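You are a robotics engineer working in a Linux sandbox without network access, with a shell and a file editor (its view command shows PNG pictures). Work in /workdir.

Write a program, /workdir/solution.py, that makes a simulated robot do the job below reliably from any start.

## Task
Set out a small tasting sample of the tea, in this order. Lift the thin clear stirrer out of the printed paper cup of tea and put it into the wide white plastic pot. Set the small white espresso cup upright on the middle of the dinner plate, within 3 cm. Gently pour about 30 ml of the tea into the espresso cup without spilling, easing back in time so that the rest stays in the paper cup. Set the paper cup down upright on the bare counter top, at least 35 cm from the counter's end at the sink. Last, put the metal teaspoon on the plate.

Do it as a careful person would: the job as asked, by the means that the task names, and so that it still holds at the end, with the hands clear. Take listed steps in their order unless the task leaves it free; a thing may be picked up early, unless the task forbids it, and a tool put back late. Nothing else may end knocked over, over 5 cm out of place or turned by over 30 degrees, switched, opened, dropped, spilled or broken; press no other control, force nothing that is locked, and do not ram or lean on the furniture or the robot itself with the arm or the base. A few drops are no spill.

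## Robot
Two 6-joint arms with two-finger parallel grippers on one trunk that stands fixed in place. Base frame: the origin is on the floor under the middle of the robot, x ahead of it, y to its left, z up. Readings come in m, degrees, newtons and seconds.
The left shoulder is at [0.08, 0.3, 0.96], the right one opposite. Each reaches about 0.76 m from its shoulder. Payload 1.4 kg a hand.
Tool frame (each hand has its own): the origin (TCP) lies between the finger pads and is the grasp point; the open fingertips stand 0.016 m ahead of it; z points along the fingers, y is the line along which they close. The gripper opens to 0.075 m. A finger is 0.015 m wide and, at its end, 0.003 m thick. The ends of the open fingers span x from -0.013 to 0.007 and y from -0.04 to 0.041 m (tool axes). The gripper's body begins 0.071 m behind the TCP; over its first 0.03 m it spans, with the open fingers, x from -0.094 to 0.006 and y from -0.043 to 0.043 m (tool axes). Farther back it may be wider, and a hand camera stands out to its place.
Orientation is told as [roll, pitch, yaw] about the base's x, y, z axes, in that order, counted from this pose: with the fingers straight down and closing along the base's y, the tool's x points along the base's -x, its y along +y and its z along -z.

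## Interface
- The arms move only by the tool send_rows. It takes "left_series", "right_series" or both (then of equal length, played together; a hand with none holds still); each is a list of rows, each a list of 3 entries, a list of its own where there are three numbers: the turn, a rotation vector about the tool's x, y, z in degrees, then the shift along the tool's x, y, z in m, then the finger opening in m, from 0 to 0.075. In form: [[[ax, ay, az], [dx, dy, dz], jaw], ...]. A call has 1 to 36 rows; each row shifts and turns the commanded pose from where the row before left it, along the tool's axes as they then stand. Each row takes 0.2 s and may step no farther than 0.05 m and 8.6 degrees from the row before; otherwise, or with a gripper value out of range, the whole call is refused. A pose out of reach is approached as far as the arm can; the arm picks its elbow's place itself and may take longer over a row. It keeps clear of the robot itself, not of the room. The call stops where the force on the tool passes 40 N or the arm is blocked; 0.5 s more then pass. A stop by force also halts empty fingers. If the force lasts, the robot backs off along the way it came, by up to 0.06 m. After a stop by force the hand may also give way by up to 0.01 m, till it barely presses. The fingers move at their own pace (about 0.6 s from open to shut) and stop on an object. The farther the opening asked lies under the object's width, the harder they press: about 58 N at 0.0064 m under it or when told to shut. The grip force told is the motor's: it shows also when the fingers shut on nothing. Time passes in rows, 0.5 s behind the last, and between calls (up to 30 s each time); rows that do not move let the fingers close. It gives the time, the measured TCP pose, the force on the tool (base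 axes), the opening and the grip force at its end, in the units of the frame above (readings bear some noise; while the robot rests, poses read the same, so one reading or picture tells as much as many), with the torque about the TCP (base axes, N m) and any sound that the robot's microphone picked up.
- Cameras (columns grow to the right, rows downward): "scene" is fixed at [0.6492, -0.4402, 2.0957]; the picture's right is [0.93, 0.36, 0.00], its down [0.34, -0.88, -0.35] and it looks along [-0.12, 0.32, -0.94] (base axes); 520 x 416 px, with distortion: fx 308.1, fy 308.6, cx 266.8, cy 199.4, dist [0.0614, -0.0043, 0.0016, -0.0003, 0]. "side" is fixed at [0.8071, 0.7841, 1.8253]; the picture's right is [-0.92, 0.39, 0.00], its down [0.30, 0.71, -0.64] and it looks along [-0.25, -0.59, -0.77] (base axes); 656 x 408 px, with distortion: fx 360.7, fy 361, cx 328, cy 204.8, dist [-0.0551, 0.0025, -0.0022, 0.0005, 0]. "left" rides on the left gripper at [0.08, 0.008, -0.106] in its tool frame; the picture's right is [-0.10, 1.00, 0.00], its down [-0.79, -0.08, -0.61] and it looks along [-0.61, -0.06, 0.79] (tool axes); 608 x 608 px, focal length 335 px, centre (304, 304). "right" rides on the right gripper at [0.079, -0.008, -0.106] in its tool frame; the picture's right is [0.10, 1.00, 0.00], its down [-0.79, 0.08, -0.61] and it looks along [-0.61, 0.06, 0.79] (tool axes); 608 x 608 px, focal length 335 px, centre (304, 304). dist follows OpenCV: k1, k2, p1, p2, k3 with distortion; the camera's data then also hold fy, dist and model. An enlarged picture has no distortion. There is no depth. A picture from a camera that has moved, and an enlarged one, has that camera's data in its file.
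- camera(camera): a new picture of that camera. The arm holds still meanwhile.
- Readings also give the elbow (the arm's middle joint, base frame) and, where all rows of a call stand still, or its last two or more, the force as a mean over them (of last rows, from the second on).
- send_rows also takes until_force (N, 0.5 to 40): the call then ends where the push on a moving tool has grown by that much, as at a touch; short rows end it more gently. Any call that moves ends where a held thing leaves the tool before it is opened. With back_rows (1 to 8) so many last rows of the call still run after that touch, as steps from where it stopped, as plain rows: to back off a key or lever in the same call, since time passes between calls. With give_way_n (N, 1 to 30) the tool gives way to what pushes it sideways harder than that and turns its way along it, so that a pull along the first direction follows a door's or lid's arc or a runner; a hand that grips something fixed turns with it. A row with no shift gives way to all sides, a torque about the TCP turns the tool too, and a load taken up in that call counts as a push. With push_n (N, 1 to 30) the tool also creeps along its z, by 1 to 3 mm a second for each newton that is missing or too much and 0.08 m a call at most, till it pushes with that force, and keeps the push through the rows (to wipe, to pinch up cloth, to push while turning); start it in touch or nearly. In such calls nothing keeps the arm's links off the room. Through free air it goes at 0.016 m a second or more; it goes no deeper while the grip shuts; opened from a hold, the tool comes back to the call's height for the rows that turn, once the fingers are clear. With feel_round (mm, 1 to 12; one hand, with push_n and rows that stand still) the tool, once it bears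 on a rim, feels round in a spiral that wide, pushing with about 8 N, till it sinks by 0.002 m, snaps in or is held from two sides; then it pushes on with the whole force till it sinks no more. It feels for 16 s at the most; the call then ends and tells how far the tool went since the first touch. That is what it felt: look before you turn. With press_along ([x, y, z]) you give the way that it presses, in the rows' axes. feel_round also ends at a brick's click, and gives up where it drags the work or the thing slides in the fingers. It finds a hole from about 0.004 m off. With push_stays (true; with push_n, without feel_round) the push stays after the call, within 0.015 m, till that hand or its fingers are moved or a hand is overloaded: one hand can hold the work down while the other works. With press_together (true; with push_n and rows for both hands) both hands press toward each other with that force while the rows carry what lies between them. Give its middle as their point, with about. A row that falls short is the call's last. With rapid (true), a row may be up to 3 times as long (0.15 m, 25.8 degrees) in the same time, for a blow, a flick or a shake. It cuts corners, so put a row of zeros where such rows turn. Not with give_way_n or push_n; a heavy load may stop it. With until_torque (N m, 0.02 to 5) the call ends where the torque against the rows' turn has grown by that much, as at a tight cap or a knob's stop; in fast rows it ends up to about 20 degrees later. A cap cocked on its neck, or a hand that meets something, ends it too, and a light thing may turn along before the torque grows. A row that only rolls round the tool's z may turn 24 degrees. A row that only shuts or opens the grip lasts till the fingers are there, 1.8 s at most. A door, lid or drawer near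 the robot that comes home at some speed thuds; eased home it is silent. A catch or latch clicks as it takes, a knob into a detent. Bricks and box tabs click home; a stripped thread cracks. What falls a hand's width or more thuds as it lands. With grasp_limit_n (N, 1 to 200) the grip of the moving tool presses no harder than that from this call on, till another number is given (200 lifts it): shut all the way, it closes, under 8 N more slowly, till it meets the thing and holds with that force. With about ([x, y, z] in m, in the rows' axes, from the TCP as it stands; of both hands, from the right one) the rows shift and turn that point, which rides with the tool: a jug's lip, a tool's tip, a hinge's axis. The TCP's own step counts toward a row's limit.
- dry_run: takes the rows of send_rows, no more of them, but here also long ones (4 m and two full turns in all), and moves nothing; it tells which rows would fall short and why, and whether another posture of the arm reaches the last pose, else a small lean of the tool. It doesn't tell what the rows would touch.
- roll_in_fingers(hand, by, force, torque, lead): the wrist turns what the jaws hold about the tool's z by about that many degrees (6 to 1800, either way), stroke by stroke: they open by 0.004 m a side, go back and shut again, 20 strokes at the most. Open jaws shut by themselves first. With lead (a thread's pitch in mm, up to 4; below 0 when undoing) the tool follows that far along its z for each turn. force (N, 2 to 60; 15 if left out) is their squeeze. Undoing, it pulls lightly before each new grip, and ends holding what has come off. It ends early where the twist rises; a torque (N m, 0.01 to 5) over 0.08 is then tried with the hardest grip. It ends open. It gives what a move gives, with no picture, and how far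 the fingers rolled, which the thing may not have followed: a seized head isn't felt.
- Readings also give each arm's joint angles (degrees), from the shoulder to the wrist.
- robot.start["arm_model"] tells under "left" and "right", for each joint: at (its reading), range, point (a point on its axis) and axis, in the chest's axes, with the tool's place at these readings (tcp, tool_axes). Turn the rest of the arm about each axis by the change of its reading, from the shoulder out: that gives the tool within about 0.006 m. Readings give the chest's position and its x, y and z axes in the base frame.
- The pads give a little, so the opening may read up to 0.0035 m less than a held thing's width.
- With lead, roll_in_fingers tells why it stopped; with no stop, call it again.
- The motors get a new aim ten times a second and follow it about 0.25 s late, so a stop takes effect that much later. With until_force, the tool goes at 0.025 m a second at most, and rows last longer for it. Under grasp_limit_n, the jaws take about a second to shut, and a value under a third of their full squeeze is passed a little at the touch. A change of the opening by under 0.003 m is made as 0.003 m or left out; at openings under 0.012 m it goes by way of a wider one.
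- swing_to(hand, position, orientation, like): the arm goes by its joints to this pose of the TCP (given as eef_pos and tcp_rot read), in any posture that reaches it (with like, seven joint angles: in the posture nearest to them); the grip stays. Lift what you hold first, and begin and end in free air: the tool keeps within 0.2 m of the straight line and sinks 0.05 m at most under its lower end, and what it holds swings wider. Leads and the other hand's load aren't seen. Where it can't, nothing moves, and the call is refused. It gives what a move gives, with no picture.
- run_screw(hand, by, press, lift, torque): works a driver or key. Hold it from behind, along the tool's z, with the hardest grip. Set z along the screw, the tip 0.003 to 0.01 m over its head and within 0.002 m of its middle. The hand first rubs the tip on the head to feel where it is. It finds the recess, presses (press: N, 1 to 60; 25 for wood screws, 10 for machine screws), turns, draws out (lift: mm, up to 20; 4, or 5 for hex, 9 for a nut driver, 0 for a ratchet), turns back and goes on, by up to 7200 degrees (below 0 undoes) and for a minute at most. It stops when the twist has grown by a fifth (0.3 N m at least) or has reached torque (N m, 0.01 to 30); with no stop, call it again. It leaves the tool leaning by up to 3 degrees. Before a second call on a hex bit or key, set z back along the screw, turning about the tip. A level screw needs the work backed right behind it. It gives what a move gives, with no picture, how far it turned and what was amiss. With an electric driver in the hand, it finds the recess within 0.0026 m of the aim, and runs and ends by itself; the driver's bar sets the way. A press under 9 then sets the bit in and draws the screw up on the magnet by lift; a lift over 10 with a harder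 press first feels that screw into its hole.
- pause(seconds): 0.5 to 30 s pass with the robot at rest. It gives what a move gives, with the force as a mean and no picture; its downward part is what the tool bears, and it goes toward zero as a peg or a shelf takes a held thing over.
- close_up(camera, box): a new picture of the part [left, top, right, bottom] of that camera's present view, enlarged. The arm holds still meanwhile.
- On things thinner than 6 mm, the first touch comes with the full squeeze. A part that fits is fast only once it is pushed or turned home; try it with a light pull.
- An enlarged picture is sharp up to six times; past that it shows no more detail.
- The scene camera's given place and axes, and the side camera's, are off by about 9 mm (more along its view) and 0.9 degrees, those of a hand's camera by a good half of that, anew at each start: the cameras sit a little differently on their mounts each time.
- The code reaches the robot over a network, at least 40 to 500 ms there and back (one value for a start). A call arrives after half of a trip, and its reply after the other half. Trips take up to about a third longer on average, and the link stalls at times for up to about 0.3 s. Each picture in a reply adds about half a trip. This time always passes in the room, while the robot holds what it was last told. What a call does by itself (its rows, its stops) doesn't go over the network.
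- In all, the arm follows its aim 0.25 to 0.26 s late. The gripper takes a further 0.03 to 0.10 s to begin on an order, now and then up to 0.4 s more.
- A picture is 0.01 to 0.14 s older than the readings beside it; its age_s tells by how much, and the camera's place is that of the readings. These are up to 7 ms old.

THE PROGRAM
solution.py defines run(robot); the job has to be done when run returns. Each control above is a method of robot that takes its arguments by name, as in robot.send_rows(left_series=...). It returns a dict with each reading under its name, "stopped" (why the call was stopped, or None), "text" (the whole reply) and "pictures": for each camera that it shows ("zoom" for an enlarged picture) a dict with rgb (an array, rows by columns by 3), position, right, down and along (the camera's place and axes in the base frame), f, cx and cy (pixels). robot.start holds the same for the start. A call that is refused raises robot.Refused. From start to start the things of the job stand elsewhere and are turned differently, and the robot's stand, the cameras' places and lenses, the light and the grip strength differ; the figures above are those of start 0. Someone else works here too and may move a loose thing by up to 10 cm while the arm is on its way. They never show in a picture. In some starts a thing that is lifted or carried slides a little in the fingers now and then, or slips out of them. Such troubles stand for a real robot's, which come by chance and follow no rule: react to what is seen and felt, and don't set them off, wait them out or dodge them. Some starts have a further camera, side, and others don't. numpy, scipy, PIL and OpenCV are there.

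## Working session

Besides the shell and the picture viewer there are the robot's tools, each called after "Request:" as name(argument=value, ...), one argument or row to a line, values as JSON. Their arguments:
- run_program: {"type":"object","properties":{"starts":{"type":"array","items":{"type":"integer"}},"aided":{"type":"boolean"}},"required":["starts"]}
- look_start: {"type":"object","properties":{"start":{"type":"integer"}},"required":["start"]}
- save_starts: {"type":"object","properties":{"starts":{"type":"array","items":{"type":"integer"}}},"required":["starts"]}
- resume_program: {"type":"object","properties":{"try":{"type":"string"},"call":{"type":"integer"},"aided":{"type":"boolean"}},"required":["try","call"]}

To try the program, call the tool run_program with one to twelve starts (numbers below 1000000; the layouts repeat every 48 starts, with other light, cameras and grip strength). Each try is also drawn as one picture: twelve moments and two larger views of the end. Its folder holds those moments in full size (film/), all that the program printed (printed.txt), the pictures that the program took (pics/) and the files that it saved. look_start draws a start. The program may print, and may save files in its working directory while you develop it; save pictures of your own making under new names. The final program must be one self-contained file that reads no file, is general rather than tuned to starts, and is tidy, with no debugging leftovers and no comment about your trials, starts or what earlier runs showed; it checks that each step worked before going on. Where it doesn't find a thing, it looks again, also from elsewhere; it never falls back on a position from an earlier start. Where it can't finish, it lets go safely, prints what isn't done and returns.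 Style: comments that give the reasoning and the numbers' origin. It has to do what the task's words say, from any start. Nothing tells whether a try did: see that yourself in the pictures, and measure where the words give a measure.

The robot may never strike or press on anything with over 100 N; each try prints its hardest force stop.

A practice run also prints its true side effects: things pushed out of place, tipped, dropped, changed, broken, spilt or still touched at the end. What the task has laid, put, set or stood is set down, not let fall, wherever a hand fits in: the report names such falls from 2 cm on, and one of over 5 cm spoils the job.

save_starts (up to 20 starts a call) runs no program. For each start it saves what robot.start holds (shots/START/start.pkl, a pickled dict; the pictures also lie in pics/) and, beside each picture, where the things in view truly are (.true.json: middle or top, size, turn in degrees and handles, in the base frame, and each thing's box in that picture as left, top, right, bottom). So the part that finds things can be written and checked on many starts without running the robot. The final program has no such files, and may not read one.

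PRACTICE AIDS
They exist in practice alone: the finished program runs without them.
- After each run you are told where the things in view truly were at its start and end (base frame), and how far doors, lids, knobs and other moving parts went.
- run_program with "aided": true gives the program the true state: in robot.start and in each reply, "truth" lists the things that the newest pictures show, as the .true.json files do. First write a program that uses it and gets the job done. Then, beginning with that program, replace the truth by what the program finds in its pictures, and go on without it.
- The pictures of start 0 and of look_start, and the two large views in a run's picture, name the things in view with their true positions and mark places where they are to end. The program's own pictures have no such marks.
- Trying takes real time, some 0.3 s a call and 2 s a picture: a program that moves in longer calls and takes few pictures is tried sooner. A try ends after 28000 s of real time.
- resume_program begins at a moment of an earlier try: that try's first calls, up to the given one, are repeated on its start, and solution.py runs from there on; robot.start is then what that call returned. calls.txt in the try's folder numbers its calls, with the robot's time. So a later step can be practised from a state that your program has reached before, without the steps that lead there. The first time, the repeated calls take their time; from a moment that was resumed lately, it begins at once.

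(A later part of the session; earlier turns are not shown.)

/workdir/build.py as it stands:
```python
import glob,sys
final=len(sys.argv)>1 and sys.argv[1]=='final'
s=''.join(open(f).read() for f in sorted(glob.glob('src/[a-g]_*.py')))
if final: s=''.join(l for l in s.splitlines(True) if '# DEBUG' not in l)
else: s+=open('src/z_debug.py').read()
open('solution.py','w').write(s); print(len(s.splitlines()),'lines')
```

```bash
cd /workdir && python build.py && python dry.py 16 | head -40; cat src/c_arm.py
```

```text
2127 lines
1 t=1.8 r 5 [ 0.1798 -0.6276  0.97  ] [-1.313, -0.274, -0.201] F [0.5, -1.3, 0.2] w 0.075 0.1 
2 t=5.0 r 12 [ 0.1719 -0.6103  1.08  ] [-0.35, -25.0, -70.0] F [0.5, -1.3, 0.2] w 0.075 0.1 
3 t=6.8 l 5 [0.3905 0.2991 0.97  ] [0.4, -0.5, -0.7] F [0.0, 0.1, -0.1] w 0.075 0.0 
4 t=10.2 l 13 [0.1729 0.6102 1.08  ] [0.0, -25.0, 70.0] F [0.0, 0.1, -0.1] w 0.075 0.0 
5 t=13.0 r 10 [ 0.3916 -0.4401  1.1   ] [0.0, -42.0, -22.926] F [0.5, -1.3, 0.2] w 0.075 0.1 
  plan stirrer right 0.86 az -38.0 pitch 35.0
6 t=15.2 r 7 [ 0.5046 -0.5618  1.0213] [0.296, -55.986, -38.244] F [0.5, -1.3, 0.2] w 0.07 0.1 
7 t=17.2 r 6 [ 0.5331 -0.5848  0.9839] [0.0, -55.0, -38.0] F [0.5, -1.3, 0.2] w 0.07 0.1 
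8 t=19.4 r 7 [ 0.5725 -0.6156  0.9539] [0.0, -55.0, -38.0] F [0.5, -1.3, 0.2] w 0.07 0.1 
9 t=20.4 r 1 [ 0.5725 -0.6156  0.9539] [-0.0, -55.0, -38.0] F [0.5, -1.3, 0.2] w 0.0 0.1 
10 t=23.4 r 11 [ 0.5725 -0.6156  1.0543] [0.0, -55.0, -38.0] F [0.5, -1.3, 0.2] w 0.0 0.1 
11 t=26.4 r 11 [ 0.5483 -0.6576  1.0245] [-58.4, -62.763, 57.274] F [0.5, -1.3, 0.2] w 0.0 0.1 
12 t=28.8 r 8 [ 0.6656 -0.6544  1.0424] [-64.682, -62.234, 62.845] F [0.5, -1.3, 0.2] w 0.0 0.1 
13 t=30.2 r 3 [ 0.6669 -0.6554  1.0307] [-61.785, -62.402, 60.279] F [0.5, -1.3, 0.2] w 0.0 0.1 
14 t=32.8 r 9 [ 0.6669 -0.6554  0.9572] [-61.785, -62.402, 60.279] F [0.5, -1.3, 0.2] w 0.0 0.1 
15 t=33.8 r 1 [ 0.6669 -0.6553  0.9572] [-61.784, -62.402, 60.278] F [0.5, -1.3, 0.2] w 0.025 0.1 
16 t=36.0 r 7 [ 0.6169 -0.6557  0.9872] [-61.784, -62.402, 60.278] F [0.5, -1.3, 0.2] w 0.025 0.1 
17 t=39.8 r 15 [ 0.1737 -0.6123  1.0852] [0.0, -26.0, -70.0] F [0.5, -1.3, 0.2] w 0.075 0.1 
  plan espresso cup right 0.66 az -79.0 pitch 37.0
18 t=43.0 r 12 [ 0.3589 -0.3876  0.9805] [-3.042, -52.716, -76.575] F [0.5, -1.3, 0.2] w 0.075 0.1 
19 t=45.2 r 7 [ 0.3664 -0.4268  0.925 ] [0.0, -53.0, -79.0] F [0.5, -1.3, 0.2] w 0.075 0.1 
20 t=47.4 r 7 [ 0.375 -0.471  0.89 ] [0.0, -53.0, -79.0] F [0.5, -1.3, 0.2] w 0.075 0.1 
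21 t=48.4 r 1 [ 0.375 -0.471  0.89 ] [-0.001, -53.0, -78.999] F [0.5, -1.3, 0.2] w 0.0 0.1 
22 t=50.4 r 6 [ 0.375 -0.471  0.93 ] [-0.001, -53.0, -78.999] F [0.5, -1.3, 0.2] w 0.0 0.1 
23 t=54.8 r 18 [ 0.6318 -0.3139  0.9421] [0.048, -52.0, -0.038] F [0.5, -1.3, 0.2] w 0.0 0.1 
24 t=56.6 r 5 [ 0.69   -0.3137  0.935 ] [-0.001, -53.002, 0.181] F [0.5, -1.3, 0.2] w 0.0 0.1 
25 t=59.0 r 8 [ 0.705 -0.314  0.895] [-0.001, -53.0, 0.001] F [0.5, -1.3, 0.2] w 0.0 0.1 
26 t=60.0 r 1 [ 0.705 -0.314  0.895] [-0.001, -53.0, 0.001] F [0.5, -1.3, 0.2] w 0.075 0.1 
27 t=62.2 r 7 [ 0.66   -0.3142  0.93  ] [-0.001, -52.998, -0.132] F [0.5, -1.3, 0.2] w 0.075 0.1 
28 t=64.0 r 5 [ 0.65   -0.3142  1.    ] [-0.001, -52.998, -0.163] F [0.5, -1.3, 0.2] w 0.075 0.1 
29 t=68.4 r 18 [ 0.1737 -0.6123  1.0852] [-0.0, -26.0, -70.0] F [0.5, -1.3, 0.2] w 0.075 0.1 
  29 lookout [ 0.47  0.46 -0.6   1.05 50.24 65.52]
30 t=71.2 r 10 [ 0.4592 -0.5973  1.0433] [37.075, -13.249, -111.232] F [0.5, -1.3, 0.2] w 0.075 0.1 
31 t=74.0 r 10 [ 0.1729 -0.61    1.08  ] [-0.0, -25.0, -70.0] F [0.5, -1.3, 0.2] w 0.075 0.1 
  plan paper cup right 0.73 az -30.0 pitch 30.0
32 t=77.0 r 11 [ 0.4539 -0.5425  0.972 ] [-0.0, -60.0, -30.0] F [0.5, -1.3, 0.2] w 0.075 0.1 
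33 t=79.2 r 7 [ 0.4888 -0.5621  0.912 ] [-0.0, -60.004, -29.767] F [0.5, -1.3, 0.2] w 0.075 0.1 
34 t=81.6 r 8 [ 0.5448 -0.595   0.902 ] [-0.0, -60.0, -30.0] F [0.5, -1.3, 0.2] w 0.075 0.1 
35 t=82.6 r 1 [ 0.5448 -0.595   0.902 ] [-0.0, -60.0, -30.0] F [0.5, -1.3, 0.2] w 0.056 0.1 
36 t=84.6 r 6 [ 0.5448 -0.595   0.942 ] [-0.0, -60.0, -30.0] F [0.5, -1.3, 0.2] w 0.056 0.1 


# ---------------------------------------------------------------------------- the arms
# Link sizes are those of robot.start["arm_model"], reduced to a closed form: a turntable, three
# parallel hinges and a wrist whose last two axes meet.
SHOULDER_OUT, UPPER_ARM, FOREARM, FOREARM_BEND, WRIST_LINK = 0.02, 0.2639, 0.2522, 13.78, 0.074
WRIST = np.array([-0.044, 0.0, -0.1663])   # where the last two axes meet, in the tool's frame
CAMERA, CAMERA_AXES = np.array([0.08, 0.0, -0.106]), np.array([[0, 1, 0], [-0.79, 0, -0.61], [-0.61, 0, 0.79]])
LINK_RADIUS, OPEN = 0.04, 0.075
# By how many degrees each joint's command has to lead for it to turn down, and up: its friction
# and its sag, as command less reading with the hand over the counter. The shoulder's band is worth 17 mm.
LEAD = np.array([[-0.25, -1.5, -0.5, -1.4, -0.5, -0.55], [0.3, 0.1, 0.5, -0.4, 0.7, 0.4]])

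# The hand as balls (x, y, z, radius) in the tool's frame, from side views of it. A finger's y
# counts from its pad. The hand's camera is a 2 cm cube on a rod and hangs lowest when the fingers point ahead.
FINGER_BALLS = np.array([
    [0.005, 0.001, 0.014, 0.002], [-0.004, 0.001, 0.014, 0.002], [0.003, 0.003, -0.002, 0.004],
    [-0.014, 0.003, 0.0, 0.004], [0.0, 0.006, -0.02, 0.007], [-0.026, 0.006, -0.02, 0.007],
    [-0.004, 0.012, -0.048, 0.012], [-0.035, 0.012, -0.046, 0.012], [-0.06, 0.012, -0.056, 0.011],
    [-0.082, 0.012, -0.061, 0.01]])
BODY_BALLS = np.array(
    [[x, y, -0.083, 0.016] for x in (-0.008, -0.044, -0.08) for y in (-0.032, 0, 0.032)]
    + [[-0.044, 0, -0.125, 0.033], [-0.044, 0, -0.166, 0.042], [0.092, 0, -0.122, 0.016]]
    + [[x, 0, -0.126, 0.008] for x in (0.0, 0.025, 0.05, 0.07)])

# A finger's silhouette in the hand's camera: outer edge, tip, inner edge.
FINGER_EDGE = np.array([[0.007, 0.0197, -0.04], [0.007, 0.0076, -0.011], [0.007, 0.0027, 0.016],
                        [0.007, 0.0001, 0.016], [-0.006, 0.0001, 0.0157], [-0.031, 0.0009, -0.015],
                        [-0.0433, 0.0017, -0.03]])
FINGER_BASE = np.array([[x, y, -0.062] for x in (0.008, -0.06) for y in (0.0, 0.027)])
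PALM = np.array([[x, y, z] for x in (0.008, -0.09) for y in (-0.066, 0.066) for z in (-0.063, -0.09)])


def both_fingers(points, opening):
    out = points + np.eye(points.shape[1])[1] * opening / 2
    return out, out * (1 - 2 * np.eye(points.shape[1])[1])


def straight(start, end, count=12):
    """Poses along a straight line and an even turn, both ends included."""
    share = np.linspace(0, 1, count)[:, None]
    spin = rotvec_of(start[:3, :3].T @ end[:3, :3])
    return rigid(start[:3, :3] @ turn(share * spin), start[:3, 3] + share * (end[:3, 3] - start[:3, 3]))


def backed(poses, back, up):
    """Tool poses drawn back level, against the way that the fingers point, and raised."""
    ahead = (poses[..., :3, 2] - 0.2 * poses[..., :3, 0]) * [1, 1, 0]   # x tells when the fingers point down
    return shifted(poses, up * UP - back * unit(ahead))


Sighting = namedtuple("Sighting", "fits shares")


class Misreading:
    """How the arms truly lie against their readings, as a Kalman filter's mean and covariance.

    A shift (m) and a turn of the trunk in the map and an offset for each joint (degrees) account
    for all postures to 1.5 mm and 0.3 degrees. The shift is mostly the scene camera's own error.
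    """
    SPREAD = np.array([0.02, 0.02, 0.004, 0.7, 0.9, 0.9] + [0.6, 0.7, 0.8, 2.5, 2.5, 2.5] * 2)
    # From look to look; no weight takes up the turntable's play.
    DRIFT = np.array([0.002, 0.002, 0.001, 0.05, 0.05, 0.05] + [0.3, 0.1, 0.15, 0.3, 0.3, 0.3] * 2)
    CHEST = np.array([0.0, 0.0, 0.96])

    def __init__(self):
        self.mean, self.doubt = 0 * self.SPREAD, np.diag(self.SPREAD ** 2)

    def trunk(self, error):
        return rigid(turn(np.radians(error[..., 3:6])), error[..., :3] + self.CHEST) @ rigid(place=-self.CHEST)

    def widen(self):
        """After a look that found nothing, the belief itself may be at fault."""
        self.doubt += np.diag((0.25 * self.SPREAD) ** 2)


class Arm:
    """One arm. Its poses are told as they truly are, in the frame of the map."""

    def __init__(self, cell, side):
        self.cell, self.side = cell, side
        self.sign = 1 if side == "right" else -1
        model, chest = cell.robot.start["arm_model"][side], cell.robot.start["chest position"]
        self.root = np.array([*model["point"][0][:2], model["point"][1][2]]) + chest
        self.limits = np.delete(model["range"], 2, axis=0)   # the third entry is no joint
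        self.error = cell.misreading
        self.own = np.arange(6) + (6 if side == "right" else 12)   # its joints' entries there
        self.calibrated = False
        self.camera = np.linalg.inv(self.reading()) @ View(cell.robot.start["pictures"][side]).pose   # as given,
        self.mount = None          # and the correction of that place on the hand, once measured
        self.command = self.reading()
        self.jaw = OPEN
        self.exit = None           # how far back and up it has to go to be clear of a thing
        self.load = None           # the thing held,
        self.grip = None           # its pose in the tool's frame,
        self.in_doubt = False      # and whether that has failed to be borne out

    # -- where it is

    def told(self, what):
        return self.cell.readings[f"{self.side}_{what}"]

    def reading(self):
        angles = Rotation.from_euler("xyz", self.told("tcp_rot"), degrees=True)
        return rigid(angles.as_matrix() @ FINGERS_DOWN, self.told("eef_pos"))

    def from_readings(self, poses, error=None):
        error = self.error.mean if error is None else error
        return self.error.trunk(error) @ self.forward(self.inverse(poses)[0] + error[..., self.own])

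    def to_readings(self, poses):
        return self.forward(self.solve(poses)[0])

    @property
    def pose(self):
        return self.from_readings(self.reading())

    def azimuth_of(self, place):
        return bearing(place - self.root)

    # -- kinematics

    def solve(self, poses):
        """Joint readings, and the slack: the least of degrees to a joint's end and millimetres to full stretch."""
        joints, slack = self.inverse(np.linalg.inv(self.error.trunk(self.error.mean)) @ poses)
        joints = joints - self.error.mean[self.own]
        return joints, np.minimum(slack, np.minimum(joints - self.limits[:, 0], self.limits[:, 1] - joints).min(-1))

    def inverse(self, poses):
        """The same for a faultless arm whose joints have no ends."""
        wrist = poses[..., :3, 3] + poses[..., :3, :3] @ WRIST - self.root
        swing = bearing(wrist)
        axes = about(2, -swing) @ poses[..., :3, :3]
        sideways = np.degrees(np.arcsin(np.clip(axes[..., 1, 2], -1, 1)))
        dip = np.degrees(np.arctan2(-axes[..., 0, 2], -axes[..., 2, 2]))
        rest = np.swapaxes(about(1, dip) @ about(0, sideways) @ FINGERS_DOWN, -1, -2) @ axes
        out = np.hypot(wrist[..., 0], wrist[..., 1]) - SHOULDER_OUT + WRIST_LINK * np.sin(np.radians(dip))
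        high = wrist[..., 2] + WRIST_LINK * np.cos(np.radians(dip))
        span = np.hypot(out, high)
        bend = np.arccos(np.clip((span ** 2 - UPPER_ARM ** 2 - FOREARM ** 2) / (2 * UPPER_ARM * FOREARM), -1, 1))
        shoulder = np.degrees(np.arctan2(out, high)
                              - np.arctan2(FOREARM * np.sin(bend), UPPER_ARM + FOREARM * np.cos(bend)))
        elbow = np.degrees(bend) + FOREARM_BEND
        joints = np.stack([self.sign * swing, shoulder, elbow, dip + 180 - shoulder - elbow,
                           90 - self.sign * sideways, self.sign * bearing(rest[..., :, 0])], -1)
        # Near the turntable's axis, and with the wrist bent far aside, small moves need fast joints.
        return joints, np.minimum.reduce([1000 * (UPPER_ARM + FOREARM - span), 72 - np.abs(sideways),
                                          1000 * (np.hypot(wrist[..., 0], wrist[..., 1]) - 0.13)])

    def skeleton(self, joints):
        """Shoulder, elbow, end of the forearm and wrist (... x 4 x 3) of that faultless arm."""
        lean = np.radians(np.cumsum(joints[..., 1:4], -1) - [0, FOREARM_BEND, 0])
        lengths = np.array([UPPER_ARM, FOREARM, WRIST_LINK])
        out, high = (np.insert(np.cumsum(lengths * f(lean), -1), 0, 0, axis=-1) for f in (np.sin, np.cos))
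        radial = heading(self.sign * joints[..., :1])
        return self.root + (out + SHOULDER_OUT)[..., None] * radial + high[..., None] * UP

    def forward(self, joints):
        axes = (about(2, self.sign * joints[..., 0]) @ about(1, joints[..., 1:4].sum(-1) - 180)
                @ about(0, self.sign * (90 - joints[..., 4])) @ FINGERS_DOWN @ about(2, self.sign * joints[..., 5]))
        return rigid(axes, self.skeleton(joints)[..., 3, :] - axes @ WRIST)

    def around(self, start, end, count=16):
        """A path that is straight as seen from the turntable; it keeps an upright load upright."""
        swings = np.linspace(*(self.azimuth_of(p[:3, 3]) for p in (start, end)), count)
        table = rigid(about(2, swings), self.root)
        return table @ straight(np.linalg.inv(table[0]) @ start, np.linalg.inv(table[-1]) @ end, count)

    def by_joints(self, start, end, count=16):
        path = self.from_readings(self.forward(np.linspace(self.solve(start)[0], self.solve(end)[0], count)))
        return np.concatenate([start[None], path[1:-1], end[None]])

    def facing(self, azimuth, radius, height, pitch):
        """A tool pose that points straight away from the turntable."""
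        return rigid(pointing(azimuth, pitch), self.root * [1, 1, 0] + radius * heading(azimuth) + height * UP)

    def balls(self, poses, opening, grips=None, load=None):
        """Balls (... x n x 4) that stand for the hand, its load and the arm's links at these poses."""
        own = np.vstack([*both_fingers(FINGER_BALLS, opening), BODY_BALLS])
        bones = self.skeleton(self.solve(poses)[0]) + self.error.mean[:3]
        links = [bones[..., k, :] + share * (bones[..., k + 1, :] - bones[..., k, :])
                 for k, count in enumerate((5, 5, 2)) for share in np.arange(count) / count]
        middles, radii = [carry(poses, own[:, :3]), np.stack(links, -2)], [own[:, 3], [LINK_RADIUS] * len(links)]
        if grips is not None:
            hull = (load or self.load).hull
            middles, radii = middles + [carry(poses @ grips, hull)], radii + [[0.001] * len(hull)]
        middles = np.concatenate(middles, -2)
        return np.concatenate([middles, np.concatenate(radii)[:, None] + 0 * middles[..., :1]], -1)

    # -- moving

    def send(self, commands, **options):
        """Plays poses, told as readings, one to a row; returns why it stopped, or None."""
        for first in range(0, len(commands), 36):   # the most rows that a call takes
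            chain = np.concatenate([self.command[None], commands[first:first + 36]])
            steps = np.linalg.inv(chain[:-1]) @ chain[1:]
            rows = [[np.degrees(rotvec_of(s[:3, :3])).tolist(), s[:3, 3].tolist(), self.jaw] for s in steps]
            reply = self.cell.call("send_rows", **{f"{self.side}_series": rows}, **options)
            self.command = chain[-1]
            # The joints' give explains 2 cm and 3 degrees; beyond that the robot has dropped the rest of its aim.
            reached = self.reading()
            short = shift_between(self.command, reached) > 0.035 or turn_between(self.command, reached) > 6
            if reply["stopped"] or short or "out of reach" in reply["text"]:
                self.command = reached
                return reply["stopped"] or "out of reach"
        return None

    def follow(self, path, speed, spin, keep_lag):
        """Runs along a path that begins at the tool, easing in and out, at up to m/s and degrees/s."""
        path = self.to_readings(path)
        spins = rotvec_of(np.swapaxes(path[:-1, :3, :3], 1, 2) @ path[1:, :3, :3])
        moves = np.diff(path[:, :3, 3], axis=0)
        joint_moves = np.abs(np.diff(self.inverse(path)[0], axis=0)).max(1)
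        seconds = np.maximum.reduce([np.linalg.norm(moves, axis=1) / speed, joint_moves / 45,
                                     np.degrees(np.linalg.norm(spins, axis=1)) / spin]) + 1e-6
        clock = np.r_[0, np.cumsum(seconds)]
        count = int(np.ceil(clock[-1] / 0.2)) + 2   # a row takes 0.2 s; the first and last two are slower
        pace = np.minimum(np.minimum(np.arange(1, count + 1), np.arange(count, 0, -1)) / 3, 1)
        pace = np.minimum(pace * max(1, clock[-1] / 0.2 / pace.sum()), 1)
        at = np.interp(np.cumsum(pace) / pace.sum() * clock[-1], clock, np.arange(len(path)))
        k = np.minimum(at.astype(int), len(moves) - 1)
        part = (at - k)[:, None]
        poses = rigid(path[k, :3, :3] @ turn(part * spins[k]), path[k, :3, 3] + part * moves[k])
        return self.send(self.leading(poses, keep_lag))

    def leading(self, poses, keep_lag):
        """Commands that bring the soft joints to these readings: each runs ahead of its joint,
        the way that it turns. A lag beyond the usual fades out, unless it is to be kept."""
        joints = self.inverse(np.concatenate([self.reading()[None], poses]))[0]
        lead, commands = self.inverse(self.command)[0] - joints[0], [self.command]
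        excess = np.array([np.minimum(lead - LEAD[0], 0), np.maximum(lead - LEAD[1], 0)])
        for aim, step, left in zip(joints[1:], np.diff(joints, axis=0), np.linspace(1, keep_lag, len(joints))[1:]):
            lead = np.clip(lead + 4 * step, *(LEAD + left * excess))
            command = self.forward(np.clip(aim + lead, *self.limits.T))
            # A row may step 0.05 m and 8.6 degrees.
            rows = max(shift_between(command, commands[-1]) / 0.049, turn_between(command, commands[-1]) / 8.5)
            commands.extend(straight(commands[-1], command, int(rows) + 2)[1:])
        return np.array(commands[1:])

    def go(self, path, speed, spin, keep_lag=False):
        """A move that has to get through."""
        stopped = self.follow(path, speed, spin, keep_lag)
        if self.load is not None:
            if not self.holding():
                raise Trouble(f"the {self.load.name} has slipped out of the fingers")
            self.firm_up()
        if stopped and stopped != "out of reach":
            raise Trouble(f"the {self.side} arm was stopped: {stopped}")

    def slide(self, goal, speed=0.08, spin=25.0, keep_lag=False):
        self.go(straight(self.pose, goal), speed, spin, keep_lag)

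    def touch_down(self, goal):
        """Comes down on the goal and feels for the surface: there the tool stops following its command."""
        self.slide(goal, 0.04)
        heights = [self.pose[2, 3]]
        for _ in range(8):
            self.slide(shifted(self.pose, -0.004 * UP), keep_lag=True)
            heights.append(self.pose[2, 3])
            # Friction alone can swallow a step or two, so a stall well above the goal has to last.
            steps = 1 if heights[-1] < goal[2, 3] + 0.003 else 3
            if len(heights) > steps and heights[-1 - steps] - heights[-1] < 0.0015 * steps:
                return
        raise Trouble(f"the {self.side} hand finds nothing under it")

    def settle(self, goal, within=0.002, tries=3):
        """Works the command against the joints' friction till the tool is at the goal."""
        for _ in range(tries):
            if shift_between(self.pose, goal) < within and turn_between(self.pose, goal) < 1.4:
                return
            self.slide(goal, keep_lag=True)

    def set_jaw(self, opening, **options):
        self.jaw = float(opening)
        self.send(self.command[None], **options)
        return self.told("gripper_width")

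    def holding(self):
        """Whether the fingers still feel their load. The robot may report it lost when the grip has
        merely slackened, so that is no reason to open them."""
        low, high = self.load.widths
        return low < self.told("gripper_width") < high and self.told("gripper_force") > 3

    def firm_up(self):
        """A yielding cup that has slid sits narrower between the pads and presses less.
        The jaws' least step, 3 mm, wins back 4 N; two such steps will not dent it."""
        if self.load.give and self.told("gripper_force") < 10.5 and self.jaw > self.load.shut - 0.005:
            self.set_jaw(self.jaw - 0.0032)

    # -- looking

    def picture(self, box=None):
        """A picture of the hand's camera, or a part of it enlarged, told in the tool's frame."""
        if box is None:
            view = View(self.cell.call("camera", camera=self.side)["pictures"][self.side])
            # It comes without readings, while a stretched arm may sway on by 5 mm. Its camera tells where the hand is.
            now = view.pose @ np.linalg.inv(self.camera)
            angles = Rotation.from_matrix(now[:3, :3] @ FINGERS_DOWN).as_euler("xyz", degrees=True)
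            self.cell.readings = {**self.cell.readings,
                                  f"{self.side}_eef_pos": now[:3, 3], f"{self.side}_tcp_rot": angles}
        else:
            view = View(self.cell.call("close_up", camera=self.side, box=box)["pictures"]["zoom"])
        view = view.moved(np.linalg.inv(self.reading()))
        if self.mount is None:
            self.mount = self.measure_mount(view)
        return view.moved(self.mount).without(PALM)

    def past_fingers(self, view):
        """Such a picture told in the map, with the fingers and their load masked."""
        hulls = list(both_fingers(np.vstack([FINGER_EDGE, FINGER_BASE]), self.told("gripper_width")))
        if self.load is not None:
            hulls.append(carry(self.grip, self.load.hull))
        return view.without(*hulls).moved(self.pose)

    def close_up(self, view, place, across=0.2):
        """Such a picture anew, enlarged to this much around the place, down to 0.4 mm a pixel."""
        span = view.focal[0] * max(across, 0.0004 * view.size[1]) / np.linalg.norm(place - view.eye)
        return self.past_fingers(self.picture(view.box(view.project(place), max(1, view.size[1] / span))))

    def measure_mount(self, view):
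        """The camera sits up to 1 cm beside its given place and 2 cm before or behind it.
        The fingers in its picture tell where."""
        points, along = polyline(FINGER_EDGE, [20, 12, 4, 8, 14, 10])
        outline = np.vstack(both_fingers(points, self.told("gripper_width"))), np.vstack(both_fingers(along, 0))
        shifts = box_of_shifts(view, 0.014, 0.001, 0.03, 0.002)
        start = np.r_[shifts[edge_match(view, edge_field(view, 1.2), outline, shifts).argmax()], 0, 0, 0]
        x, found, *_ = fit(view, lambda x: placed(outline, rigid(turn(x[3:]), x[:3])), start, [0.008] * 6, (4, 3, 2, 2))
        if found.mean() < 0.8:
            raise Trouble(f"the {self.side} camera does not show its fingers")
        return np.linalg.inv(rigid(turn(x[3:]), x[:3]))

    def sight(self, view, anchor=None):
        """Learns how the arm truly lies by laying the map's things on a picture of its camera.

        All but the anchor may stand 2 mm off their places. Nothing is learnt unless the anchor fits,
        or with none in view the whole. Tells that, and the share of its edges that each thing in view shows.
        """
        view, reading, pose, error = self.past_fingers(view), self.reading(), self.pose, self.error
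        things = [anchor] * (anchor is not None) + [t for t in self.cell.landmarks() if t is not anchor]
        outlines = [self.in_sight(view, t, things) for t in things]
        owner = np.concatenate([np.full(len(o[0]), k) for k, o in enumerate(outlines)])
        points, along = join(outlines)
        if len(points) < 25:
            return Sighting(False, {})
        # The picture tells the tool's pose only: six blends of the errors, each of unit spread.
        doubt = error.doubt + np.diag(error.DRIFT ** 2 * np.isin(np.arange(18), np.r_[:6, self.own]))
        root = np.linalg.cholesky(doubt)
        moves = self.from_readings(reading, error.mean + 0.01 * root.T) - pose
        blends = root @ np.linalg.svd(moves.reshape(18, 16))[0][:, :6]

        def outline_at(x):
            off = np.pad(np.resize(x[6:], (len(things), 2)), ((0, 0), (0, 1))) * [[t is not anchor] for t in things]
            true = self.from_readings(reading, error.mean + blends @ x[:6])
            return placed((points + 0.002 * off[owner], along), pose @ np.linalg.inv(true))

        start = np.pad(rough_fit(view, outline_at, np.ones(6)), (0, 2 * len(things)))
        x, found, seen, left = fit(view, outline_at, start, np.ones(len(start)), (4, 3, 2, 2))
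        shares = {t: found[owner == k].sum() / seen[owner == k].sum()
                  for k, t in enumerate(things) if seen[owner == k].sum() >= 25}
        fits = shares[anchor] > anchor.likely if anchor in shares else found.sum() > 0.6 * max(seen.sum(), 150)
        fits = fits and np.linalg.norm(x[:6]) < 5
        self.cell.note("sight", self, view, outline_at(x), things[0], (fits, shares, x), self.from_readings(reading, error.mean + blends @ x[:6]))  # DEBUG
        if fits:
            error.mean = error.mean + blends @ x[:6]
            error.doubt = doubt - blends @ (np.eye(6) - left[:6, :6]) @ blends.T
            self.calibrated = True
        return Sighting(fits, shares)

    @staticmethod
    def in_sight(view, thing, things):
        """The part of a thing's outline that neither the hand nor a nearer vessel hides."""
        def distance(t):
            return np.linalg.norm(t.place - view.eye)

        nearer = [carry(t.pose, t.hull) for t in things if isinstance(t, Vessel) and t is not thing
                  and (distance(t) < distance(thing) or not isinstance(thing, Vessel))]
        points, along = thing.edges(view.eye)
        shows = sample(view.without(*nearer).clear, view.project(points)) > 0.99
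        shows &= (points - view.eye) @ view.axes[2] > 0.02
        return points[shows], along[shows]

    def check_grip(self, view):
        """Measures how the held vessel sits in the fingers.

        Flanks fit anywhere along their length, and print can pass for a rim. So the parts are judged
        apart: foot, flanks and rim each have to be found, and the rings help to choose among fits.
        """
        load = self.load

        def parts(grip):
            outline, member = load.parts(grip[:3, :3].T @ (view.eye - grip[:3, 3]))
            return placed(outline, grip), member[member.any(1)]

        def squeezed(outline, more=0.0):
            return outline[0] * [1, 1 - load.give - more, 1], outline[1]

        def fitted(grip, spread):
            outline, member = parts(grip)
            x, found, seen, _ = fit(view, lambda x: squeezed(placed(outline, rigid(turn(x[3:6]), x[:3])), x[6]),
                                    np.zeros(7), [*spread, 0.002 + 0.15 * load.give], (5, 4, 3, 2, 2))
            # The palm may hide the rim; a part with few points in sight tells neither way.
            return (member @ found + 8 * 0.6) / ((member & seen).sum(1) + 8), rigid(turn(x[3:6]), x[:3]) @ grip

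        shares, grip = fitted(self.grip, [0.002, 0.002, 0.002, 0.03, 0.03, 0.03])
        if shares[:3].min() < 0.68:
            # Between the pads it mostly slides and swings about their common axis; a knock can also roll it.
            slides = np.stack(combinations(range(-12, 13), range(-2, 3), range(-5, 6)), 1) * [0.0015, 0.002, 0.003]
            field, tries = edge_field(view, 1.5), []
            for swing, roll in np.radians(combinations(np.arange(-21, 22, 3), [-6, -3, 0, 3, 6])).T:
                swung = rigid(turn([0, swing, roll])) @ self.grip
                (points, along), member = parts(swung)
                match = np.mean([edge_match(view, field, squeezed((points[m], along[m])), slides) for m in member], 0)
                match -= 0.03 * ((slides ** 2).sum(1) / 0.015 ** 2 + (swing / 0.3) ** 2 + (roll / 0.15) ** 2)
                tries.append((match.max(), shifted(swung, slides[match.argmax()])))
            slid = max((fitted(guess, [0.004, 0.002, 0.004, 0.03, 0.06, 0.04])
                        for _, guess in sorted(tries, key=lambda t: -t[0])[:6]), key=lambda f: f[0].prod())
            if slid[0].prod() > 1.25 * shares.prod():
                shares, grip = slid
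        self.cell.note("grip", self, view, squeezed(parts(grip)[0]), load, shares, grip @ np.linalg.inv(self.grip))  # DEBUG
        self.shares = shares  # DEBUG
        self.in_doubt = shares[:3].prod() < 0.22   # a true fit finds 0.8 of each part, a false one 0.2 of one of them
        if not self.in_doubt:
            self.grip = grip
```

```bash
cd /workdir && ls runs/053_start74944/ runs/053_start74944/pics | head -120; grep -h "plan" runs/022_start16/trace.txt runs/020_start16/trace.txt | head; cat runs/053_start74944/calls.txt | sed -n 1,110p | cut -c1-110
```

```text
runs/053_start74944/:
calls.txt
film
film.png
pics
printed.txt
solution.py

runs/053_start74944/pics:
000_left.json
000_left.png
000_right.json
000_right.png
000_scene.json
000_scene.png
000_side.json
000_side.png
007_scene.json
007_scene.png
008_zoom.json
008_zoom.png
009_zoom.json
009_zoom.png
010_scene.json
010_scene.png
011_zoom.json
011_zoom.png
012_scene.json
012_scene.png
013_zoom.json
013_zoom.png
014_scene.json
014_scene.png
015_zoom.json
015_zoom.png
016_scene.json
016_scene.png
017_zoom.json
017_zoom.png
018_zoom.json
018_zoom.png
019_zoom.json
019_zoom.png
020_zoom.json
020_zoom.png
021_zoom.json
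021_zoom.png
022_zoom.json
022_zoom.png
024_scene.json
024_scene.png
026_right.json
026_right.png
029_right.json
029_right.png
032_right.json
032_right.png
035_right.json
035_right.png
044_right.json
044_right.png
054_zoom.json
054_zoom.png
055_zoom.json
055_zoom.png
056_zoom.json
056_zoom.png
057_zoom.json
057_zoom.png
058_zoom.json
058_zoom.png
059_scene.json
059_scene.png
060_zoom.json
060_zoom.png
062_zoom.json
062_zoom.png
063_zoom.json
063_zoom.png
064_zoom.json
064_zoom.png
065_zoom.json
065_zoom.png
066_scene.json
066_scene.png
067_zoom.json
067_zoom.png
069_zoom.json
069_zoom.png
070_zoom.json
070_zoom.png
071_zoom.json
071_zoom.png
072_zoom.json
072_zoom.png
073_scene.json
073_scene.png
074_zoom.json
074_zoom.png
076_zoom.json
076_zoom.png
077_zoom.json
077_zoom.png
078_zoom.json
078_zoom.png
079_zoom.json
079_zoom.png
080_scene.json
080_scene.png
081_zoom.json
081_zoom.png
083_zoom.json
083_zoom.png
084_zoom.json
084_zoom.png
085_zoom.json
085_zoom.png
086_zoom.json
086_zoom.png
087_scene.json
  plan stirrer right 0.67 az -41.0 pitch 28.0
  plan espresso cup right 0.66 az -78.0 pitch 43.0
  plan paper cup right 0.63 az -30.0 pitch 30.0
  plan teaspoon right 0.81 az -96.0 pitch 45.0
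  plan teaspoon right 0.98 az -87.0 pitch 45.0
  plan stirrer right 0.67 az -42.0 pitch 28.0
  plan espresso cup right 0.74 az -78.0 pitch 37.0
  plan paper cup right 0.45 az -30.0 pitch 30.0
  plan teaspoon right 0.81 az -96.0 pitch 45.0
1 1.9 s send_rows
2 5.2 s send_rows
3 7.0 s send_rows
4 10.5 s send_rows
5 10.7 s camera
6 11.4 s close_up
7 12.1 s close_up
8 12.6 s camera
9 13.1 s close_up
10 13.6 s camera
11 14.3 s close_up
12 14.8 s camera
13 15.4 s close_up
14 15.8 s camera
15 16.4 s close_up
16 17.0 s close_up
17 17.5 s close_up
18 17.9 s close_up
19 18.4 s close_up
20 26.3 s close_up
21 26.9 s camera
22 31.7 s send_rows
23 32.0 s camera
24 35.9 s send_rows
25 36.2 s camera
26 38.5 s send_rows
27 38.8 s camera
28 40.4 s send_rows
29 42.6 s send_rows
30 42.9 s camera
31 44.7 s send_rows
32 46.1 s send_rows
33 51.3 s send_rows
34 54.3 s send_rows
35 58.0 s send_rows
36 58.3 s camera
37 61.1 s send_rows
38 62.5 s send_rows
39 65.1 s send_rows
40 66.6 s send_rows
41 67.8 s send_rows
42 70.0 s send_rows
43 74.0 s send_rows
44 74.3 s close_up
45 74.8 s close_up
46 75.3 s close_up
47 75.8 s close_up
48 76.4 s close_up
49 77.2 s camera
50 84.4 s close_up
51 85.0 s close_up
52 85.5 s close_up
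53 86.0 s close_up
54 86.6 s close_up
55 87.2 s camera
56 94.2 s close_up
57 94.8 s close_up
58 95.2 s close_up
59 95.7 s close_up
60 96.3 s close_up
61 96.9 s camera
62 104.2 s close_up
63 104.6 s close_up
64 105.1 s close_up
65 105.5 s close_up
66 106.1 s close_up
67 106.7 s camera
68 113.7 s close_up
69 114.2 s close_up
70 114.7 s close_up
71 115.1 s close_up
72 115.7 s close_up
73 116.3 s camera
74 123.7 s close_up
75 124.2 s close_up
76 124.7 s close_up
77 125.2 s close_up
78 125.7 s close_up
79 126.3 s camera
80 133.5 s close_up
81 134.0 s close_up
82 134.5 s close_up
83 135.0 s close_up
84 135.6 s close_up
85 136.3 s camera
86 143.7 s close_up
87 144.2 s close_up
88 144.7 s close_up
89 145.2 s close_up
90 145.7 s close_up
91 146.4 s camera
92 153.4 s close_up
93 153.9 s close_up
94 154.4 s close_up
95 154.9 s close_up
96 155.4 s close_up
97 156.0 s camera
```

Request:
run_program(
  starts=[74944],
)

```text
start 74944: the program ran to its end; ended at 168 s after 97 calls; force stops 0; side effects: none; picture: runs/054_start74944/film.png
truly, at the start (base frame, m): deli pot middle [0.663, -0.683, 0.881], turned 168.0 degrees; espresso cup middle [0.377, -0.465, 0.878], turned 83.0 degrees; dinner plate middle [0.709, -0.314, 0.862], turned 8.0 degrees; paper cup middle [0.55, -0.598, 0.894], turned -90.0 degrees; cooled counter top top [0.71, 0.45, 0.85], turned -90.0 degrees; teaspoon middle [0.393, -0.622, 0.857], turned 83.0 degrees; cooled counter defrost button middle [0.322, -0.641, 0.678], slid to -0.0 (shut 0.0, open 0.004); ham pack middle [0.43, 0.05, 0.855], turned -90.0 degrees; cooled counter standby button middle [0.322, -0.641, 0.663], slid to -0.0 (shut 0.0, open 0.004); mince portion middle [0.66, 0.27, 0.889], turned 67.0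 degrees; mince portion middle [0.66, 0.37, 0.889], turned -174.0 degrees; mince portion middle [0.66, 0.17, 0.889], turned 56.0 degrees; prep board middle [0.71, 0.27, 0.859], turned -88.0 degrees; mince portion middle [0.76, 0.27, 0.889], turned -101.0 degrees; mince portion middle [0.76, 0.37, 0.889], turned 175.0 degrees
truly, at the end (base frame, m): drink stirrer middle [0.669, -0.671, 0.891], turned 165.0 degrees; deli pot middle [0.663, -0.683, 0.881], turned 168.0 degrees; espresso cup middle [0.377, -0.465, 0.878], turned 83.0 degrees; dinner plate middle [0.709, -0.314, 0.862], turned 8.0 degrees; paper cup middle [0.552, -0.596, 0.894], turned -94.0 degrees; cooled counter top top [0.71, 0.45, 0.85], turned -90.0 degrees; teaspoon middle [0.393, -0.622, 0.857], turned 83.0 degrees; cooled counter defrost button middle [0.322, -0.641, 0.678], slid to -0.0 (shut 0.0, open 0.004); cooled counter standby button middle [0.322, -0.641, 0.663], slid to -0.0 (shut 0.0, open 0.004)
truly, parts that move: cooled counter defrost button slides from 0 (shut) to 4 (open) mm: -0 at the start, -0 to -0 on the way, -0 at the end; cooled counter standby button slides from 0 (shut) to 4 (open) mm: -0 at the start, -0 to -0 on the way, -0 at the end
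While trying to set the espresso cup on the plate: neither arm can reach the espresso cup and take it on.
While trying to set the espresso cup on the plate: neither arm can reach the espresso cup and take it on.
While trying to set the espresso cup on the plate: neither arm can reach the espresso cup and take it on.
While trying to set the espresso cup on the plate: neither arm can reach the espresso cup and take it on.
While trying to set the espresso cup on the plate: neither arm can reach the espresso cup and take it on.
While trying to set the espresso cup on the plate: neither arm can reach the espresso cup and take it on.
While trying to set the espresso cup on the plate: neither arm can reach the espresso cup and take it on.
While trying to set the espresso cup on the plate: neither arm can reach the espresso cup and take it on.
Giving up: eight attempts to set the espresso cup on the plate have failed.
Not done: set the espresso cup on the plate.
Not done: pour the sample.
Not done: set the paper cup down.
Not done: put the teaspoon on the plate.
```

```bash
cd /workdir && cat src/d_survey.py
```

```text
# ---------------------------------------------------------------------------- the survey

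def correlate(image, stencil):
    return cv2.filter2D(image, -1, stencil, borderType=cv2.BORDER_CONSTANT)


def peaks(chart, thing, count):
    """The poses at which the thing's sign best fits a view from straight above."""
    field, parts = edge_field(chart, 1.0), thing.sign()
    level = COUNTER + parts[0][0][:, 2].mean()
    best, best_turn = np.full(field.shape[:2], -1.0), np.zeros(field.shape[:2])
    for angle in thing.turns:
        below_eye, score = rigid(about(2, angle), [*chart.eye[:2], COUNTER]), 1.0
        for part in parts:
            px, normal = pixel_normals(chart, placed(part, below_eye))
            px = (px - chart.centre).round().astype(int)
            half = np.abs(px).max()
            stencil = np.zeros((2 * half + 1, 2 * half + 1, 2), np.float32)
            np.add.at(stencil, (px[:, 1] + half, px[:, 0] + half), doubled(normal) / len(px))
            match = sum(correlate(field[..., k], stencil[..., k]) for k in (0, 1))
            score = score * np.maximum(match, 0) ** (1 / len(parts))
        best_turn[score > best] = angle
        best = np.maximum(best, score)
    found = []
    for _ in range(count):
        row, column = np.unravel_index(best.argmax(), best.shape)
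        x, y, _ = chart.on_level(np.array([column, row]), level)
        found.append((best[row, column], rigid(about(2, best_turn[row, column]), [x, y, COUNTER])))
        cv2.circle(best, (int(column), int(row)), int(0.03 * chart.focal[0] / (chart.eye[2] - level)), -1.0, -1)
    return found


class Chart(View):
    """Pictures from one eye, merged into a view straight down on a rectangle of the counter.
    `ground` holds the point of the counter for each of its pixels, which are `pixel` wide."""

    def __init__(self, views, low, high, pixel):
        x, y = np.meshgrid(np.arange(high[0], low[0], -pixel), np.arange(high[1], low[1], -pixel), indexing="ij")
        self.ground, self.pixel = np.dstack([x, y, np.full_like(x, COUNTER)]), pixel
        eye, colour, weight = views[0].eye, 0, 1e-9
        for view in views:
            px = view.project(self.ground)
            # Each picture fades out toward its border, so that no seam passes for an edge.
            fade = np.clip(np.minimum(px, view.size - 1 - px).min(-1), 0, 30) * (sample(view.clear, px) + 1e-6)
            colour, weight = colour + sample(view.rgb, px) * fade[..., None], weight + fade
        super().__init__({"rgb": (colour / weight[..., None]).astype(np.float32), "position": eye,
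                          "right": [0, -1, 0], "down": [-1, 0, 0], "along": -UP, "f": (eye[2] - COUNTER) / pixel,
                          "cx": (high[1] - eye[1]) / pixel + 0.5, "cy": (high[0] - eye[0]) / pixel + 0.5})
        self.clear = cv2.erode((weight > 0.5).astype(np.float32), np.ones((7, 7)))


def counter_edges(chart, plate):
    """The x of the counter's front edge and the y of its end at the sink."""
    xs, ys = chart.ground[:, 0, 0], chart.ground[0, :, 1]
    # The end is the first dark gap to the right of the plate; a median along it passes over the things.
    rows = np.abs(xs - plate.place[0] + 0.08) < 0.2
    light = np.ma.median(np.ma.array(chart.lab[rows, :, 0], mask=chart.clear[rows] < 1), axis=0).filled(0)
    beside = ys < plate.place[1] - plate.radius - 0.01
    dark = beside & (light < 0.62 * np.median(light[beside][:40]))
    end = ys[dark.argmax() if dark.any() else -1]
    # The front is the first long straight edge between the plate and the robot.
    columns = (ys > end + 0.03) & (ys < end + 0.75)
    crosswise = -edge_field(chart, 1.2)[:, columns, 0]
    crosswise = cv2.dilate(crosswise, np.ones((3, 1))).sum(1) / (chart.clear[:, columns].sum(1) + 20)
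    line = (xs < plate.place[0] - plate.radius - 0.01) & (crosswise > 0.45)
    return xs[line.argmax() if line.any() else -1], end


def steel(chart, front, end):
    """Which points of the chart lie on the counter and have its grey hue."""
    x, y = chart.ground[..., 0], chart.ground[..., 1]
    on_top = (x > front) & (y > end) & (chart.clear > 0)
    grey = np.median(chart.lab[on_top & (x < front + 0.3) & (y < end + 0.7)], axis=0)
    return on_top & (np.linalg.norm(cv2.GaussianBlur(chart.lab - grey, (0, 0), 1.2)[..., 1:], axis=-1) < 10)


def bare_room(chart, front, end):
    """For each point of the chart, the radius of plain counter around it."""
    lab = cv2.GaussianBlur(chart.lab, (0, 0), 1.2)
    slope = np.sqrt(sum((cv2.Sobel(lab, -1, dx, 1 - dx, scale=1 / 8) ** 2).sum(2) for dx in (0, 1)))
    # Stains and glare change by under 2 Lab units a pixel, the edges of things by more.
    plain = steel(chart, front, end) & (slope < 2)
    room = cv2.distanceTransform(np.pad(plain, 1).astype(np.uint8), cv2.DIST_L2, 5)[1:-1, 1:-1] * chart.pixel
    # Plain patches on other things are cut off from the largest one, which is the counter.
    _, patch = cv2.connectedComponents((room > 0.01).astype(np.uint8))
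    return room * (patch == np.bincount(patch[patch > 0], minlength=2).argmax())


def tea_level(view, vessel):
    """Height of the tea's edge on the inner wall, or None if the vessel shows no tea."""
    levels = np.arange(vessel.floor + 0.001, vessel.height - 0.008, 0.0002)[:, None, None]
    out = heading(np.arange(0, 360, 3.0))
    edge = vessel.place + vessel.inside(levels) * out + levels * UP
    shows = vessel.shows(edge, view.eye) * sample(view.clear, view.project(edge))
    tea, wet, dry, wall = ((sample(view.lab, view.project(edge + side * out)) * shows[..., None]).sum(1)
                           / (shows.sum(1)[:, None] + 10) + 1e-6 for side in (-0.005, -0.0008, 0.0008, 0.002))
    # Shade darkens the wall too, but only tea is redder than it: by 0.25 or more in a / L, shade by 0.04.
    darkening = (dry - wet)[:, 0] * (tea[:, 1] / tea[:, 0] - wall[:, 1] / wall[:, 0] > 0.1)
    return levels[darkening.argmax()].item() if darkening.max() > 4 else None


def leaning_stirrer(view, vessel):
    """The likeliest pose of a stirrer with its foot on the vessel's floor and its shaft on the
    rim, and over how many millimetres the picture bears that out."""
    field, lengths = edge_field(view, 0.8), np.arange(0.012, Stirrer.length + 0.012, 0.003)
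    pixel = np.linalg.norm(vessel.place - view.eye) / view.focal[0]

    def weigh(lean, askew, back):
        foot = vessel.place + 0.006 * UP - (back * (vessel.inside(0.006) - 0.003))[:, None] * heading(lean + askew)
        axis = unit(vessel.place + vessel.height * UP + (vessel.inside(vessel.height) - 0.003) * heading(lean) - foot)
        points = foot[:, None] + lengths[:, None] * axis[:, None]
        px = view.project(points)
        step = (px[:, -1:] - px[:, :1]) / (len(lengths) - 1)
        normal = unit(step[..., ::-1] * [1, -1])
        # It looks 2 to 6 mm wide as it is twisted, and both its edges have to show. Past its top they have to end.
        weight = vessel.shows(points, view.eye) * np.where(lengths < Stirrer.length, 1, -0.5)
        evidence = -np.inf
        for half in np.array([0.0011, 0.0017, 0.0024, 0.0031]) / pixel:
            edges = [(sample(field, px + side * normal) * doubled(normal)).sum(-1) for side in (half, -half)]
            evidence = np.maximum(evidence, ((np.maximum(np.minimum(*edges), 0) - 0.15) * weight).sum(1))
        evidence = evidence * np.linalg.norm(step[:, 0], axis=1) * pixel * 1000
        slant = np.degrees(np.arccos(axis[:, 2]))
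        # Mostly it slides right across; that settles what one picture leaves open.
        return evidence - 2 * (1 - back) - 2 * (askew / 30) ** 2, foot, bearing(axis), slant

    coarse = np.array(combinations(np.arange(0, 360, 1.5), np.arange(-48, 49, 4), [1, 0.6, 0.2, -0.3]))
    likely = coarse[:, np.argsort(-weigh(*coarse)[0])[:40]]
    nudges = np.array(combinations([-0.5, 0, 0.5], [-1.4, 0, 1.4], [-0.13, 0, 0.1]))
    evidence, foot, lean, slant = weigh(*(likely[:, :, None] + nudges[:, None]).reshape(3, -1))
    best = evidence.argmax()
    return rigid(about(2, lean[best]) @ about(1, slant[best]), foot[best]), evidence[best]


def lying_stirrer(chart, front, end):
    """The same for a stirrer on the counter: a strip that is lighter than the grey on both its sides, and that ends."""
    light, pixel = chart.lab[..., 0], chart.pixel
    usable, px = steel(chart, front, end).astype(np.float32), np.dstack(np.indices(light.shape)[::-1])
    half = round((Stirrer.length / 2 + 0.012) / pixel)
    steps, tries = np.arange(-half, half + 1), []
    for angle in np.arange(0, 180, 1.5):
        along = -heading(angle)[1::-1]   # the chart has -y to the right and -x downward
        sides = [px + side / pixel * along[::-1] * [1, -1] for side in (0.006, -0.006)]
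        ridge = np.clip((light - np.maximum(*(sample(light, side) for side in sides))) - 1.5, -1, 1)
        ridge *= usable * np.minimum(*(sample(usable, side) for side in sides))
        stencil = np.zeros((len(steps),) * 2, np.float32)
        columns, rows = (half + np.outer(along, steps)).round().astype(int)
        np.add.at(stencil, (rows, columns), np.where(np.abs(steps) * pixel < Stirrer.length / 2, 1, -0.5))
        evidence = correlate(ridge, stencil)
        tries.append((1000 * pixel * evidence.max(), angle, *chart.ground.reshape(-1, 3)[evidence.argmax()]))
    evidence, angle, *place = max(tries)
    return rigid(about(2, angle), place), evidence


def handle_bearing(view, cup):
    """Which way the espresso cup's handle points."""
    angles = np.arange(0, 360, 2.0)
    handles = band(placed(cup.handle, rigid(about(2, angles), cup.place)), 0.0033, view.eye)
    rim = carry(cup.pose, circle(cup.radius, cup.height, 24)[0])
    return angles[agreement(view, edge_field(view.without(rim, rim=1), 0.8), handles).mean(1).argmax()]


class Overhead:
    """The scene camera. What it shows is the map; each arm finds its own place in that map."""

    def __init__(self, cell):
        self.cell = cell
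        self.lens = View(cell.robot.start["pictures"]["scene"])
        self.correction = None   # of its given place, once gauged

    def prepared(self, picture):
        view = View(picture) if self.correction is None else View(picture).moved(self.correction)
        for arm in self.cell.arms:
            for *middle, radius in arm.balls(arm.pose, arm.jaw, arm.grip):
                size = view.focal[0] * (radius + 0.004) / np.linalg.norm(middle - view.eye)
                cv2.circle(view.clear, view.project(np.array(middle)).round().astype(int).tolist(), int(size), 0, -1)
        return view

    def enlarge(self, middle, zoom):
        reply = self.cell.call("close_up", camera="scene", box=self.lens.box(middle, zoom))
        return self.prepared(reply["pictures"]["zoom"])

    def close_up(self, place, across=0.2):
        """The sharpest picture that shows this much around the place, down to the shapes' own 0.6 mm a pixel."""
        span = self.lens.focal[0] * max(across, 0.0006 * self.lens.size[1]) / np.linalg.norm(place - self.lens.eye)
        return self.enlarge(self.lens.project(place), min(6.0, self.lens.size[1] / span))

    def chart(self):
        """All that the arms can reach, from one plain picture."""
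        view = self.prepared(self.cell.call("camera", camera="scene")["pictures"]["scene"])
        return Chart([view], (0.15, -1.0), (1.0, 0.8), 0.0025)

    def fine_chart(self, low, high, pixel=0.0011):
        """A rectangle of the counter, pieced together from as many enlargements as it takes."""
        ground = np.stack(combinations(*np.linspace(low, high, 25).T, [COUNTER]), 1)
        px = self.lens.project(ground)
        px = px[((px > 0) & (px < self.lens.size)).all(1)]
        zoom = np.clip((self.lens.eye[2] - COUNTER) / self.lens.focal[0] / pixel, 1, 6)
        counts = np.ceil(np.ptp(px, axis=0) / (0.9 * self.lens.size / zoom))
        cell_size = np.ptp(px, axis=0) / counts + 1e-6
        tiles = np.unique((px - px.min(0)) // cell_size, axis=0)
        return Chart([self.enlarge(px.min(0) + (t + 0.5) * cell_size, zoom) for t in tiles], low, high, pixel)

    def gauge(self, plate, guess):
        """The camera's given height is off by up to 3 cm; the size of the plate, if it is at the guess, tells."""
        view = self.close_up(guess[:3, 3], 0.3)
        points, along = plate.edges(view.eye, guess)
        ray = (guess[:3, 3] - view.eye) / (guess[:3, 3] - view.eye)[2]
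        moves = np.array([[1, 0, 0], [0, 1, 0], ray])
        tries = np.stack(combinations(*[np.arange(-8, 9) * 0.0015] * 2, np.arange(-5, 6) * 0.01), 1)
        start = tries[edge_match(view, edge_field(view, 1.2), (points, along), tries @ moves).argmax()]
        x, found, *_ = fit(view, lambda x: (points + x @ moves, along), start, [0.01, 0.01, 0.03], (3, 2, 2))
        if found.mean() > 0.7:
            self.correction = rigid(place=-x[2] * ray)
```

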